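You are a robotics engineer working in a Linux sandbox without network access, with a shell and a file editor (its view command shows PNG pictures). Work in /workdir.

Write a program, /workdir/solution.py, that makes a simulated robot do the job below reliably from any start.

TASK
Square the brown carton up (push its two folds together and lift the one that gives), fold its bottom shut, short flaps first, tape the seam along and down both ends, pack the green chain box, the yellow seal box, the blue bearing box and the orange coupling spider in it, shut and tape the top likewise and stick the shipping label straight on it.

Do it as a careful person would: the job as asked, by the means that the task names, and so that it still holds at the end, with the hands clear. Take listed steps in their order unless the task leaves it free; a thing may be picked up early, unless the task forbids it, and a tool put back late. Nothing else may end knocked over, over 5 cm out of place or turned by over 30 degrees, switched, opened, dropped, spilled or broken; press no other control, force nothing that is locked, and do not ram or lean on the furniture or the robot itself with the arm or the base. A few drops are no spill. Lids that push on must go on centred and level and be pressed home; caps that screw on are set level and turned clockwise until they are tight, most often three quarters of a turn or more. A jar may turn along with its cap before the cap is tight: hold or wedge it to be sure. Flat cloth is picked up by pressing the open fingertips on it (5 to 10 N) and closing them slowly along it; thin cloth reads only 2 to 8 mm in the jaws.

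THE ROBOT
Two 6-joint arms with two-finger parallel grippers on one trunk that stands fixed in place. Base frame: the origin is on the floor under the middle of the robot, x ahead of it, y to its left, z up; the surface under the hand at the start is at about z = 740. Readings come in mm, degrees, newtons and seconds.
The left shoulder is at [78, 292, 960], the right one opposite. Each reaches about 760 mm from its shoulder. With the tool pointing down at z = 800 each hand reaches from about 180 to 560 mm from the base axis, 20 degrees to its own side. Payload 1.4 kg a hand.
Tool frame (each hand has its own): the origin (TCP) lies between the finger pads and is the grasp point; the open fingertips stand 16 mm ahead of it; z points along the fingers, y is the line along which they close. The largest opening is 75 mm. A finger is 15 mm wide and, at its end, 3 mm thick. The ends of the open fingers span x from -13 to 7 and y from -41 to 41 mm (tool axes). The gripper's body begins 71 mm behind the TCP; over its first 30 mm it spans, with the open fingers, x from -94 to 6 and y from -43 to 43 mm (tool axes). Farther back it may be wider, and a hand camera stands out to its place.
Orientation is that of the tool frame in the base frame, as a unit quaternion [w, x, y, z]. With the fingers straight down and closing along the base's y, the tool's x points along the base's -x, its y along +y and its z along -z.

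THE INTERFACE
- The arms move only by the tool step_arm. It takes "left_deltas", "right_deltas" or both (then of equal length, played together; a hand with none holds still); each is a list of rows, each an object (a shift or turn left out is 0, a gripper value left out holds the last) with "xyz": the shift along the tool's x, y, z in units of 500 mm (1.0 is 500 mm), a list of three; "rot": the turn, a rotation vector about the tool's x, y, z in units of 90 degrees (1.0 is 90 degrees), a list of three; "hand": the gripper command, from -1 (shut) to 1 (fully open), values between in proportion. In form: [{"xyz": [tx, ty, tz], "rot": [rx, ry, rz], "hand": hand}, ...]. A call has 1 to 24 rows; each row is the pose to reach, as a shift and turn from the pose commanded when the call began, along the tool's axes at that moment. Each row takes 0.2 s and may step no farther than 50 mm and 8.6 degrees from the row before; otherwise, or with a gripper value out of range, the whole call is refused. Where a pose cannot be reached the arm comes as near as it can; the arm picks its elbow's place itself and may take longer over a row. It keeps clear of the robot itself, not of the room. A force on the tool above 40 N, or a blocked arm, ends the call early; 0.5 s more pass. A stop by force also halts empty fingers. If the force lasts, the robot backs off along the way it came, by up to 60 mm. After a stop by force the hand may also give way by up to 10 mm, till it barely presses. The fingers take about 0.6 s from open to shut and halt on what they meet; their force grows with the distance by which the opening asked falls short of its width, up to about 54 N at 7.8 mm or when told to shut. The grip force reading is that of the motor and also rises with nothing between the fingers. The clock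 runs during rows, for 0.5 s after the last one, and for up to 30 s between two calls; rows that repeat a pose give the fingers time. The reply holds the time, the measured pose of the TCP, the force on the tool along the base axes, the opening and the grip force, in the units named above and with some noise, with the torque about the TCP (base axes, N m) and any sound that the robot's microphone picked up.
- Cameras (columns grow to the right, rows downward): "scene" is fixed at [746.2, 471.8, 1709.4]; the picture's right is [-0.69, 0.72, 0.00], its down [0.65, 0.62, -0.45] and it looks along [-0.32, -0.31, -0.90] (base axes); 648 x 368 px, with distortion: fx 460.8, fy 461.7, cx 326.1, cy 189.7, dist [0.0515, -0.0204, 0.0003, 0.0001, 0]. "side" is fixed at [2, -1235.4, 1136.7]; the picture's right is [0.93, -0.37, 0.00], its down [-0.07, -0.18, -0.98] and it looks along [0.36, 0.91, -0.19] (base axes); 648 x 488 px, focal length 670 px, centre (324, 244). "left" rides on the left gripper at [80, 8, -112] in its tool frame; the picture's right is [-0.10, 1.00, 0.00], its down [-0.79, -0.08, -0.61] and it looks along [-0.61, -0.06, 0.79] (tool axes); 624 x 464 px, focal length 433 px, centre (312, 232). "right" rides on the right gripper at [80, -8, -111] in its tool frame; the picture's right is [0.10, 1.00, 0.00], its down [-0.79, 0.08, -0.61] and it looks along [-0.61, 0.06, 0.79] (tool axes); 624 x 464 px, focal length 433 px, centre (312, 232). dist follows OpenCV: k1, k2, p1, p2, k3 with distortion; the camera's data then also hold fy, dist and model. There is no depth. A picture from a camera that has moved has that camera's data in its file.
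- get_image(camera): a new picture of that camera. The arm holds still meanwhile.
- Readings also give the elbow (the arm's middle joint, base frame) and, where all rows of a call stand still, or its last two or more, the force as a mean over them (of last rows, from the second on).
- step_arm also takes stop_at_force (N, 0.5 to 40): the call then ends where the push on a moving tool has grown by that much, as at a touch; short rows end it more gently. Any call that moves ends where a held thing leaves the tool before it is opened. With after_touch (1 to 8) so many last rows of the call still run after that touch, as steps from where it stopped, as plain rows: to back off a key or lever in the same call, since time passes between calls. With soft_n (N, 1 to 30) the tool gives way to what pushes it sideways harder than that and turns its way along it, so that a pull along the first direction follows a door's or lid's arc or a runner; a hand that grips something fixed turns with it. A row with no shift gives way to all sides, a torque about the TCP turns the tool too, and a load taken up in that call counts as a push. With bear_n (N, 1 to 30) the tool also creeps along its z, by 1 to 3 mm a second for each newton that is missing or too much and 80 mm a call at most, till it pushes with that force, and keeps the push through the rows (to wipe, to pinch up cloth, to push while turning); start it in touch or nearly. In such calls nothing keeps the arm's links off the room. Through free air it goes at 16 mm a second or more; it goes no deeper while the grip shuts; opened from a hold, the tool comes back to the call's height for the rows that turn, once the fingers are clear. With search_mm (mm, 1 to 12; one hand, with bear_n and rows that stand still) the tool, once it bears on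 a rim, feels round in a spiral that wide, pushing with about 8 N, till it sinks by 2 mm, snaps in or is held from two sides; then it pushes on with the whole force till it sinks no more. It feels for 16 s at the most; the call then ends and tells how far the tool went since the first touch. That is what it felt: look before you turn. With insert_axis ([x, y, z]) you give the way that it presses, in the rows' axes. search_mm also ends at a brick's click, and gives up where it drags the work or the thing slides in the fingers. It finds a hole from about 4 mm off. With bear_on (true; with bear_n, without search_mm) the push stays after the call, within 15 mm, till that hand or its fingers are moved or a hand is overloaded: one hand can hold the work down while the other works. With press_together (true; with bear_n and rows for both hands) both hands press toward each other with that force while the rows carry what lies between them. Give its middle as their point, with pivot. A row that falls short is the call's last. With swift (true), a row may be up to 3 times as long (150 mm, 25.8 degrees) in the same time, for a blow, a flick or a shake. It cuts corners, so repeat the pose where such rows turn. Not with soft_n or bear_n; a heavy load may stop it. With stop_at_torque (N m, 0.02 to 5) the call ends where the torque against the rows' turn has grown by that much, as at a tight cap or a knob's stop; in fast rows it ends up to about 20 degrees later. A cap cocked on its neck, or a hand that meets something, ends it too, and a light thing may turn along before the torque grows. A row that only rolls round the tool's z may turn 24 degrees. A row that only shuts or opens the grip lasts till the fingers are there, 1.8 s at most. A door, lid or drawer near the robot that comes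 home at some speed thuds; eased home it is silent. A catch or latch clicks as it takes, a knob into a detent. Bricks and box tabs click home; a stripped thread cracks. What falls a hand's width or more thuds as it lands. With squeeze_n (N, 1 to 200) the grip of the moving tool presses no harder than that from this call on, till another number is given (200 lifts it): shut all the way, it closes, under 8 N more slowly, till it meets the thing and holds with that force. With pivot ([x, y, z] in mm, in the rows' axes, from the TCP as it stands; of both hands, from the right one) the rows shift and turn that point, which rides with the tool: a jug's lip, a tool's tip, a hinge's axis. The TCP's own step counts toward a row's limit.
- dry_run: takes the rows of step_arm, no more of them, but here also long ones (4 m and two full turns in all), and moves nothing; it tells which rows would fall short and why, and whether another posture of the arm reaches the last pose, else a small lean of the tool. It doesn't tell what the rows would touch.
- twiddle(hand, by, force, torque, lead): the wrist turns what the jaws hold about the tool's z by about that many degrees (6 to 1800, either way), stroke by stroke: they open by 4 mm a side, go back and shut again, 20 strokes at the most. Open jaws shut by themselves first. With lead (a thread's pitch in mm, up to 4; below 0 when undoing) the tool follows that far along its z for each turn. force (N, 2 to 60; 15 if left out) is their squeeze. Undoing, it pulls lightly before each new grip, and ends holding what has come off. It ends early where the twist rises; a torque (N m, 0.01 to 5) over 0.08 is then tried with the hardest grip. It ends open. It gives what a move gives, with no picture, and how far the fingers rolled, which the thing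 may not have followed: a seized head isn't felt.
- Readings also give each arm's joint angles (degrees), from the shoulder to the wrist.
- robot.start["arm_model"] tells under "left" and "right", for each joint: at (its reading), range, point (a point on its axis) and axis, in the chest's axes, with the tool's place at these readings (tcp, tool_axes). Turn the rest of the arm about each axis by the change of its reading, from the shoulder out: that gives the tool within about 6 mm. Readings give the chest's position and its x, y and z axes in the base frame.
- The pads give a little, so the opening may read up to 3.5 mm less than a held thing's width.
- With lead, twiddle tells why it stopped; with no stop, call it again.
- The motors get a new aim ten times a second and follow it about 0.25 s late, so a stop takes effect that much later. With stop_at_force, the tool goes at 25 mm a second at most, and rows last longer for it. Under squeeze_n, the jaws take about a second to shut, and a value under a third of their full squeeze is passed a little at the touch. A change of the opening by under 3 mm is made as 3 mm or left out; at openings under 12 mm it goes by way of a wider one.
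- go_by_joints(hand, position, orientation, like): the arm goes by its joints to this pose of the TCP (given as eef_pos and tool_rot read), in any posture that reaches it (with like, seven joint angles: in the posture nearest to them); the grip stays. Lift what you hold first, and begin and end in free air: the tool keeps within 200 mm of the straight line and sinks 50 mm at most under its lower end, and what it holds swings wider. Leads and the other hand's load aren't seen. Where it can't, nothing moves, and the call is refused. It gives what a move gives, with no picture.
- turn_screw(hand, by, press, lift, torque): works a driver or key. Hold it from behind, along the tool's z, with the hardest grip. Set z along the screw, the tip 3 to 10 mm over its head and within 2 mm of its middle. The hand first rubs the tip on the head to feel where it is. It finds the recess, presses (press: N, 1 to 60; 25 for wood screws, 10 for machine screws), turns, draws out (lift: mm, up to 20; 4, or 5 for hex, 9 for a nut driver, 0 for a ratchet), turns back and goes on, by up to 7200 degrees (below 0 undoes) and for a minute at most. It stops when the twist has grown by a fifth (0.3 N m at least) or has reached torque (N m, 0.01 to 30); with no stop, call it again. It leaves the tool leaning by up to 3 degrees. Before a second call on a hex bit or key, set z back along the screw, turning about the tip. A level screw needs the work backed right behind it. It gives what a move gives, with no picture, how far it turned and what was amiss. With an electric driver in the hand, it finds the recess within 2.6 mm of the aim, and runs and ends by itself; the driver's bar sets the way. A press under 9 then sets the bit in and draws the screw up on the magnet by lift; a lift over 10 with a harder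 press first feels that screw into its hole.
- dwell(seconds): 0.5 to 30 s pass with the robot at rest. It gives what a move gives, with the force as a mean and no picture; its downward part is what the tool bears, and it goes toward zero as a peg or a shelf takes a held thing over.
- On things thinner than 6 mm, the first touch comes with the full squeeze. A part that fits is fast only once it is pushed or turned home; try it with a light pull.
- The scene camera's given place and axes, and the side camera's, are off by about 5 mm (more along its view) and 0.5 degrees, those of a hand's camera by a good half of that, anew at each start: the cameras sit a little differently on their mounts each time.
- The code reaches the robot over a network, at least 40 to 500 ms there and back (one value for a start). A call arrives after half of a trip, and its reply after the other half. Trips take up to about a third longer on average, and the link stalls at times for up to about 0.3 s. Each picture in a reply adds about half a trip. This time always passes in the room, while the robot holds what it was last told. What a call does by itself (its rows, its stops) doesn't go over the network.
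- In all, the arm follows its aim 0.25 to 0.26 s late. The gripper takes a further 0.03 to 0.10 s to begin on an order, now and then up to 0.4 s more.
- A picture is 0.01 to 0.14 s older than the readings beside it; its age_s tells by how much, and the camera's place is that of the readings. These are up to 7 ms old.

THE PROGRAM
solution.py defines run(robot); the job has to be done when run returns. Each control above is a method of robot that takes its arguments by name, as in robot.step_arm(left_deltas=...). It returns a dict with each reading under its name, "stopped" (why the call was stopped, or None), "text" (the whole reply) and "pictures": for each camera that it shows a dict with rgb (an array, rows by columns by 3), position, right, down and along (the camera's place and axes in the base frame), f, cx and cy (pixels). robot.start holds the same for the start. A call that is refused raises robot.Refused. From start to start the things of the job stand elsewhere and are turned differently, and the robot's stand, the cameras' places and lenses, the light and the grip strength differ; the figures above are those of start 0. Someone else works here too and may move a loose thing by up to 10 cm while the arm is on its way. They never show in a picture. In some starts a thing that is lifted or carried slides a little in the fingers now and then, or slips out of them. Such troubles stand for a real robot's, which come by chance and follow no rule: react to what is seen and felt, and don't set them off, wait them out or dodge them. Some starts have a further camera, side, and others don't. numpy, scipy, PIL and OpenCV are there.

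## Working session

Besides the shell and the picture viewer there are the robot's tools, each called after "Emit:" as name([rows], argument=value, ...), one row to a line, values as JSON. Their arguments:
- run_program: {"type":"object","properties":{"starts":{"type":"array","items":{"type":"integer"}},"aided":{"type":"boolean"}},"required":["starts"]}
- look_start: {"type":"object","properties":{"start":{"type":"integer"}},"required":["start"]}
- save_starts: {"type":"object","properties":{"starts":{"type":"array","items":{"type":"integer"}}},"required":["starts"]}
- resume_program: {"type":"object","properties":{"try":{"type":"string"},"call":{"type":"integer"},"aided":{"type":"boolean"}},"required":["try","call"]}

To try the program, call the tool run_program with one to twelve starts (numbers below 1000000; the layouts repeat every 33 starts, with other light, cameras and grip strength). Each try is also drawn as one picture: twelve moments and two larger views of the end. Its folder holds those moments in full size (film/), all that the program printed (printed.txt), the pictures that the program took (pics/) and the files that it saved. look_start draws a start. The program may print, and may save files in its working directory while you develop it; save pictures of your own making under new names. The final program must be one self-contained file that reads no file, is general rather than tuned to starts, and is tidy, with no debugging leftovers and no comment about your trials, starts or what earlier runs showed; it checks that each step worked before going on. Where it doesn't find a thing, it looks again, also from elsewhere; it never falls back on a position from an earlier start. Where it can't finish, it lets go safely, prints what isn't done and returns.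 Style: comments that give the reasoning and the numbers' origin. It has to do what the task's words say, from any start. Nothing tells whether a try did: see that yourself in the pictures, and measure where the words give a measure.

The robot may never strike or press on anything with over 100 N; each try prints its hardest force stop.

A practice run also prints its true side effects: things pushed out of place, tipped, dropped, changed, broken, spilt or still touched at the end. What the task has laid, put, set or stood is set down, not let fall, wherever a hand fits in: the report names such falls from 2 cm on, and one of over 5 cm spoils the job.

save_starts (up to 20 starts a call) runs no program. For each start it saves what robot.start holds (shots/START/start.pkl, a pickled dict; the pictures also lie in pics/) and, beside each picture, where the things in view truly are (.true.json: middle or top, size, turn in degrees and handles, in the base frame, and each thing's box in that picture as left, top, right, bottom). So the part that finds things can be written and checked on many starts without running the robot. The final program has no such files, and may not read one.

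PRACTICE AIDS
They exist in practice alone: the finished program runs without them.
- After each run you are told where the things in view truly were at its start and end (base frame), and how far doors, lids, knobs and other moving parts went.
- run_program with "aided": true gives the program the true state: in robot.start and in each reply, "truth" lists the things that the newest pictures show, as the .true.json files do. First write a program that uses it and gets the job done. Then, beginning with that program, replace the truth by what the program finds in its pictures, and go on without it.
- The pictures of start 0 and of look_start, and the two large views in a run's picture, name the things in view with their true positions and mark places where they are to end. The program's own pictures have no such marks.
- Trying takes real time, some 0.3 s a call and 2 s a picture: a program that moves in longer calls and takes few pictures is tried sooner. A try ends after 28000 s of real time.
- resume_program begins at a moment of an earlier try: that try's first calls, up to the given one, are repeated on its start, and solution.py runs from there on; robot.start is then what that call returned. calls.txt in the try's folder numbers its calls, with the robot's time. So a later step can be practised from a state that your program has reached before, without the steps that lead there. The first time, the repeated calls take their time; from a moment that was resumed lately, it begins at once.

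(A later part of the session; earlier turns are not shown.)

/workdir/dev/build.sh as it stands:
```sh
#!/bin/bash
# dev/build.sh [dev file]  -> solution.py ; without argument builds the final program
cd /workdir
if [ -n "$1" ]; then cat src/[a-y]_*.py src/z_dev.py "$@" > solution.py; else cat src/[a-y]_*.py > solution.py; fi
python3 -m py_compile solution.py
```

```bash
cd /workdir; cat runs/089_start213/log.txt | cut -c1-220; cat src/m_pack.py src/n_label.py
```

```text
## 8 tape the bottom seam
   sight 245 tape g True 0.50 [ 352.2 -327.4   49.3] 
   line_up True 0.73 [1.6 1.3 0.2]
   pick 252 tape g True g22
   sits 256 True [ 0.  -1.5  4. ]
PRINT Trying again: the tape gun slid in the fingers.
   put 264 [ 350. -330.   80.]
   sight 266 tape g True 0.60 [ 352.  -333.7   79.6] 
   line_up True 0.69 [0.1 2.3 0.5]
   pick 274 tape g True g22
   sits 277 True [0. 0. 1.]
   measure 283 True 0.61 [-3.4 -2.4  4.1  0.5  1.5  0.2]
   stroke 321 -134/-5/-51 -119/-4/-51* -119/-3/-26** -115/0/-4 -100/-5/19 -93/-10/3 -96/-8/2 -100/-5/2* -82/-1/2* -53/-2/2* -19/-3/3*
          13/-4/3** 40/-4/4** 68/-4/5* 91/-6/4** 101/-6/5 119/-12/-13 122/-4/-22 114/-4/-19 113/-3/-19* 114/-3/-35* 113/-3/-48 114/-1/-51* 115/-1/-50S 149/-3/-35 159/-3/57
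   sits 322 True [ 0.  -1.5  2. ]
   put 330 [ 350. -330.   80.]
   watch 334 0.74 [435.2  22.2  68.4] op[87.5] [90 87 90 86  0 -1  2 -1] | 
   bare_stretches 343 []
MARK k9 344 t=704 real=600
## 9 stand it on its bottom
   watch 357 0.67 [408.3  18.4  -1.4] op[89.3] [90 90 90 90  5  0 -1  0] | 
   watch 369 0.82 [425.   21.1  -1.2] op[87.7] [90 90 90 90  2  0  0  1] | 
MARK k10 370 t=774 real=658
DONE [] 0 


# -------------------------------------------------------------------------------------------------------------- packing

# The hand, 190 mm long and 125 wide, fits into the carton only at its middle, and its wrist motor clears the flaps
# only while the fingers are rolled away from the robot. So the first good is pushed aside, and the others are
# stacked beside it, out of the short flaps' sweep. Each berth is the height of what the good lies on, the hand's
# lean and roll, the fingertips' place along the carton, and how far from its middle the good is held.
BERTHS = dict(zip(GOODS, ((0, 12, 12, 21, 0), (0, 15, 14, 27, 20), (30, 6, 14, 11, 9), (50, 0, 14, 1, 0))))
FLOOR, RIM = TABLE + 2 * BOARD + 1, TABLE + BOARD + 2 * HINGE[LONG] + FLAP


def packing_heading(rig):
    """The carton's heading for packing: nearly square to the left arm, so that its wrist motor points across."""
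    return bearing(rig.bench.spot - rig.left.base) + 81


def in_carton(rig, carton, ahead, outward, z, lean, roll, opening=None):
    """An aim for the fingertips, from the open carton's middle: along it, and away from the left arm."""
    towards = carton.lengthwise(packing_heading(rig))
    tip = vec(*carton.pose[:2], z) + heading(towards) * ahead + heading(towards - 90) * outward
    return at_tip(tip, tool(towards, lean, -roll), opening)


def packing_grasps(good):
    """Grasps that leave a good nearly level in its berth, the best first."""
    _, lean, _, _, ahead = BERTHS[good.name]
    return good_grasps(good, [lean + more for more in (0, -5, 5, -10, 10, -15, -20)], [0], ahead)


def look_in(rig, carton, wanted=None):
    """Measure the open carton from above. Returns for each good that shows in it how far outward it reaches.
    For a good that is `wanted` it looks up to three times, as a wall or gloss can hide it."""
    towards, shots, found = carton.lengthwise(packing_heading(rig)), [], {}
    while not shots or wanted and wanted.name not in found and len(shots) < 3:
        shot = look(rig, rig.left, patch(carton.middle + Z * 80, (LONG / 2, SHORT / 2), towards, 3), (230, 320),
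                    66 if shots else 77, unlike=shots)
        shots.append(shot)
        share, seen = match([shot], carton, 24, 9, 0, upper_flaps(carton, 1.5, 1.5))
        if share > 0.5:
            vars(carton).update(vars(seen))
        else:
            watch(rig, carton, flaps=upper_flaps(carton, 3, 3))
            rig.go(rig.right, REST)
        plan = Plan(carton.pose[:2] - 130, carton.pose[:2] + 130, 3.0)
        ahead, inward = np.moveaxis((plan.xy - carton.pose[:2]) @ turn(Z * towards)[:2, :2], -1, 0)
        inside = rectangle(LONG - 10, SHORT - 10)(ahead, inward)
        for name, (colour, _, _, height) in GOODS.items():
            good = Thing(name, FLOOR + BERTHS[name][0])
            cells = plan.share([shot], good.ground + height, COLOURS[colour]) * inside > 0
            # 40 cells are a quarter of the smallest good. One whose colour is washed out is known by its outline.
            if cells.sum() > 40:
                found[name] = np.percentile(-inward[cells], 95)
            elif wanted and wanted.name == name and good.locate([shot], plan, np.hypot(ahead, inward) < 60):
                found[name] = SHORT / 4
    return found


def stow(rig, carton, good):
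    """Lower the held good into its berth. Rolled with the hand, it comes down on its edge."""
    arm, (base, lean, roll, ahead, _) = rig.left, BERTHS[good.name]
    _, _, width, height = GOODS[good.name]
    rest = FLOOR + base + (height - 12) * cos(roll) + width / 2 * sin(roll)
    above, clear, low, at = (in_carton(rig, carton, ahead, 70 * sin(roll), z, lean, roll)
                             for z in (RIM + 50, rest + 40, rest + 15, rest - 2))
    rig.go(arm, above)
    rig.settle({arm: above}, 2.0, 2)
    rig.move({arm: low}, 12)
    rig.settle({arm: low}, 2.0, 2)
    rig.move({arm: at}, 4, hold=1)
    rig.release(arm)
    rig.grip(arm, good.kind.width + 10, squeeze_n=200)
    rig.move({arm: [Aim(at.p - at.R[:, 2] * 16, at.R), clear, above]}, 12)


def push_aside(rig, carton, good):
    """Push the first good against the near wall with the shut fingertips."""
    arm, (_, lean, _, ahead, _) = rig.left, BERTHS[good.name]
    way = [in_carton(rig, carton, ahead, outward, z, lean, roll, 0) for outward, z, roll in (
        (30, RIM + 30, 20), (35, FLOOR + 60, 22), (57, FLOOR + 36, 26), (57, FLOOR + 14, 26), (18, FLOOR + 14, 15),
        (-21, FLOOR + 14, 4), (-8, FLOOR + 20, 6), (10, FLOOR + 60, 12), (15, RIM + 30, 14))]
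    rig.go(arm, way[0])
    rig.move({arm: way[1:3]}, 12)
    rig.settle({arm: way[2]}, 2.0, 2)
    rig.move({arm: way[3:6]}, 7, hold=2)
    rig.move({arm: way[6:]}, 12)


def carry_in(rig, carton, good):
    """Bring a good into the carton, by way of another place if it cannot be gripped as its berth needs."""
    arm, keep_off = rig.left, [Box(carton.middle, (190, 190, 100))]
    for _ in range(8):
        grasps = [grasp for grasp in packing_grasps(good) if ease(rig, arm, good, good.pose[None], grasp)[0] > 6]
        try:
            if not grasps:
                set_aside(rig, arm, good, good_grasps(good), keep_off, packing_grasps(good)[:6], packing_grasps(good))
            elif pick(rig, arm, good, grasps[0]):
                return stow(rig, carton, good)
        except Slipped as trouble:
            print(f'Trying again: {trouble}.')
            rig.shift({arm: Z * max(40, RIM + 40 - arm.tip[2])}, 12)
            if norm(good.pose[:2] - carton.pose[:2]) < 110 and good.name in look_in(rig, carton, good):
                return None
            find(rig, arm, good)
    raise Trouble(f'the {good.name} could not be packed')


def pack(rig, carton):
    """Pack the goods in the task's order, looking into the carton after each."""
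    turn_to(rig, carton, packing_heading(rig))
    rig.go(rig.right, REST)
    look_in(rig, carton)
    for good in [thing for thing in rig.things if thing.name in GOODS]:
        carry_in(rig, carton, good)
        rig.things.remove(good)
        found = look_in(rig, carton, good)
        if good.name not in found:
            rig.doubts.append(f'the {good.name} in the carton')
        for _ in range(3):
            if good.name == next(iter(BERTHS)) and found.get(good.name, 0) > -12:
                push_aside(rig, carton, good)
                found = {good.name: -50, **look_in(rig, carton)}


# ------------------------------------------------------------------------------------------------------------ labelling

PINCH = 14.0    # how much of the label's free end, which overhangs the feeder by 22 mm, is taken


def label_place(carton):
    """Where the label's middle goes, on a long flap as the card shows it, and the heading along which it is laid."""
    ahead = carton.lengthwise(30)
    return carton.middle + Z * (HINGE[LONG] + BOARD) + heading(ahead - 90) * 30, ahead


class Pinched:
    """The label in the right fingers. They point along it and `dip` degrees down, close on its faces, and have the
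    camera on one `side`. `slip` holds how far it sits too far ahead and to the left, its turn, and its droop."""

    def __init__(self, arm, side, dip):
        self.arm, self.level = arm, tool(-90 * side, 0, (90 - dip) * side)
        self.slip = vec(0, 0, 0, dip + 11)

    @property
    def axes(self):
        """Its axes in the tool's."""
        return self.level.T @ turn(Y * self.slip[3]) @ turn(Z * self.slip[2])

    def points(self, count=3):
        """A grid over it, in the tool's axes."""
        middle = vec(LABEL_LENGTH / 2 - PINCH + self.slip[0], self.slip[1], 0)
        return FINGERTIP + patch(middle, (LABEL_LENGTH / 2, LABEL_WIDTH / 2), 0, count) @ self.axes.T

    def blocks(self):
        p, R = self.arm.pose
        return [(p + R @ self.points().mean(0), R @ self.axes, (LABEL_LENGTH / 2, LABEL_WIDTH / 2, 0.2))]

    def peeling(self, feeder):
        """The way to the label's free end, and up with it at 55 degrees."""
        free = LABEL_LENGTH - PINCH
        path = ((-40, 25, 75), (-24, 0, 34), (0, 0, 34), (free * (1 - cos(55)), free * sin(55), 0), (60, free + 45, 0))
        R = feeder.axes @ self.level
        return [at_tip(feeder.point(PINCH - LABEL_LENGTH / 2 + x, 0, LABEL_HEIGHT + z), R, opening)
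                for x, z, opening in path]

    def laying(self, carton):
        """The way that sets the label's far end on the carton, swings the rest down round it, and draws the opened
        fingers back. They stop 12 degrees short of flat, as lower down they would kink the label."""
        (middle, ahead), free = label_place(carton), LABEL_LENGTH - PINCH + self.slip[0]
        R = turn(Z * ahead) @ turn(Y * self.slip[3]) @ self.axes.T
        # Bowed as it is, the label ends up 9 mm short of where a straight one would.
        far = middle + turn(Z * ahead) @ vec(LABEL_LENGTH / 2 + 9, -self.slip[1], 0)
        path = [(self.slip[3], 0, 35, 0)] + [(angle, 0, 0, 0) for angle in np.linspace(self.slip[3], 12, 5)]
        path += [(12, 12, 0, 12), (12, 30, 4, 12), (12, 50, 20, 12)]
        return [at_tip(far - heading(ahead) * (free * cos(angle) + back) + Z * (free * sin(angle) + up), R, opening)
                for angle, back, up, opening in path]

    def measure(self, rig):
        """Look with the other hand how it hangs."""
        p, R = self.arm.pose
        planned, shots = self.slip.copy(), []
        for lowest in (55, 30):
            shots.append(look(rig, rig.other(self.arm), p + self.points(7) @ R.T, (260, 360), lowest,
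                              facing=R @ self.axes[:, 2], unlike=shots))
            for k, span in ((1, 16), (0, 14), (2, 24), (1, 8)):
                sweep(shots[-1:], self, self.slip, k, self.slip[k] + np.arange(-span, span + 1, 2.0))
            unknowns = [(self.slip, vec(6, 6, 6, 4)), (shots[-1].wobble, WOBBLE)]
            if fit(shots[-1:], self, unknowns, (10, 6, 4, 3), 4.0) > 0.5:
                return
            self.slip[:] = planned


def dabbing(rig, carton, middle, ahead, places):
    """The left hand's way to press the label on, place by place. A wipe would drag the light carton along."""
    def ways(R):
        tips = [middle + turn(Z * ahead) @ vec(u, v, 0) for u, v in places]
        dabs = [at_tip(tip + Z * up, R, 0, -Z * force)
                for tip in tips for up, force in ((13, 0), (0, 7), (0, 7), (13, 0))]
        return {rig.left: [at_tip(tips[0] + Z * 45, R, 0), *dabs, at_tip(tips[-1] + Z * 45, R, 0)],
                rig.right: [Aim(*rig.right.pose, 12)]}

    options = [ways(tool(180, -pitch, roll)) for roll in (20, 35) for pitch in (25, 35, 15, 0)]
    return best_ways(rig, carton, options)[rig.left]


def turn_for_label(rig, carton):
    """Turn the carton's length to about 40 degrees: so both hands reach the label's ends and miss each other."""
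    for _ in range(4):
        was = carton.lengthwise(40)
        if abs(40 - was) < 8:
            return
        slide(rig, carton, vec(*rig.bench.spot[:2], carton.pose[2] + np.clip(40 - was, -30, 30)), was + 90)
    raise Trouble('the shut carton does not turn')


def peel(rig, carton, feeder):
    """Take the label off the feeder. A last look from just in front of it takes the arm's errors out."""
    arm = rig.right
    rig.go(rig.left, REST)
    for _ in range(3):
        find(rig, arm, feeder)
        before = feeder.pose.copy()
        held = max((Pinched(arm, side, dip) for dip in (38, 46) for side in (1, -1)), key=lambda held: min(
            9, *rig.room({arm: held.peeling(feeder)[1:]}, [feeder]), *rig.room({arm: held.laying(carton)}, [carton])))
        rig.go(arm, held.peeling(feeder)[0])
        shot = snap(rig, arm)
        if feeder.pin(shot, before)[0] > 0.55 and norm(feeder.pose - before) < 18 and has_its_colour(feeder, shot):
            break
    else:
        raise Trouble('no label is seen on the feeder')
    way = held.peeling(feeder)
    for aim, step in ((way[1], 8), (way[2], 6)):
        rig.move({arm: aim}, step)
        rig.settle({arm: aim}, 1.5, 2)
    rig.grip(arm, 0, squeeze_n=20)
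    rig.move({arm: way[3:]}, 6)
    arm.grasp, arm.load = held, np.column_stack([held.points(), np.full(9, 12)])


def lay(rig, carton, held):
    """Lay the label down. The left hand holds its far end while the right one lets go."""
    left, right = rig.arms
    rig.go(right, held.laying(carton)[0])
    rig.settle({right: held.laying(carton)[0]})
    held.measure(rig)
    way = held.laying(carton)
    rig.move({right: way[0]}, 10)
    rig.settle({right: way[0]})
    rig.move({right: way[1:6]}, 6, hold=1)
    rig.release(right)
    try:
        dabs = dabbing(rig, carton, *label_place(carton), [(40, 0)])
        rig.go(left, dabs[0])
        rig.move({left: dabs[1]}, 12)
        rig.settle({left: dabs[1]}, 2.0, 2)
        rig.move({left: dabs[2]}, 6, hold=2)
    finally:
        rig.grip(right, 12, squeeze_n=200)
        rig.move({right: way[6:]}, 5, hold=1)
    rig.go(right, REST)
    rig.move({left: dabs[4:]}, 10)


def press_on(rig, carton, middle, ahead, places):
    """Dab the label at these places, given along and across it from its middle."""
    dabs = dabbing(rig, carton, middle, ahead, places)
    rig.go(rig.left, dabs[0])
    rig.move({rig.left: dabs[1]}, 12)
    rig.settle({rig.left: dabs[1]}, 2.0, 2)
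    rig.move({rig.left: dabs[2:]}, 7)


def stuck_label(rig, carton):
    """The label as it is seen on the carton, or None."""
    middle, ahead = label_place(carton)
    label, plan = Thing('label', middle[2] - BOARD / 2), Plan(middle[:2] - 180, middle[:2] + 180, 3.0)
    for _ in range(3):
        label.pose[:] = *middle[:2], ahead
        shot = look(rig, rig.left, patch(middle, (90, 60), ahead), (240, 340), 55)
        fit([shot], carton, [(shot.wobble, 3 * WOBBLE)], (10, 6, 4))
        if label.locate([shot], plan, norm(plan.xy - middle[:2]) < 60):
            return label
    return None


def stick_label(rig, carton):
    """Lay the label, press it on along its middle, see where it lies, and press its edges on."""
    arm = rig.right
    if not (isinstance(arm.grasp, Pinched) and (len(arm.load) or stuck_label(rig, carton))):
        peel(rig, carton, rig.feeder)
    if len(arm.load):
        lay(rig, carton, arm.grasp)
    middle, ahead = label_place(carton)
    press_on(rig, carton, middle, ahead, [(u, 0) for u in (42, 53, *range(31, -58, -11))])
    label = stuck_label(rig, carton)
    if label is None:
        raise Trouble('the label is not seen on the carton')
    press_on(rig, carton, vec(*label.pose[:2], middle[2]), label.pose[2],
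             [(u * side, 24 * side) for side in (1, -1) for u in range(-50, 51, 20)])
    skew = abs(wrap(label.pose[2] - ahead, 180))
    if skew > 8:
        rig.doubts.append(f'the label is {skew:.0f} degrees askew')
```

```bash
cd /workdir; dev/build.sh; awk 'length>120' solution.py | wc -l; wc -l solution.py; grep -n -i 'open(\|pickle\|truth\|trial\|\brun [0-9]\|start [0-9]\|debug' solution.py; python3 -m pyflakes solution.py 2>&1 | head; rm -rf src_090; cp -r src src_090; cp solution.py solution_090.py
```

```text
0
2642 solution.py
1686:def swing_open(rig, carton, a):
1726:            swing_open(rig, carton, a)
python3.13: No module named pyflakes
```

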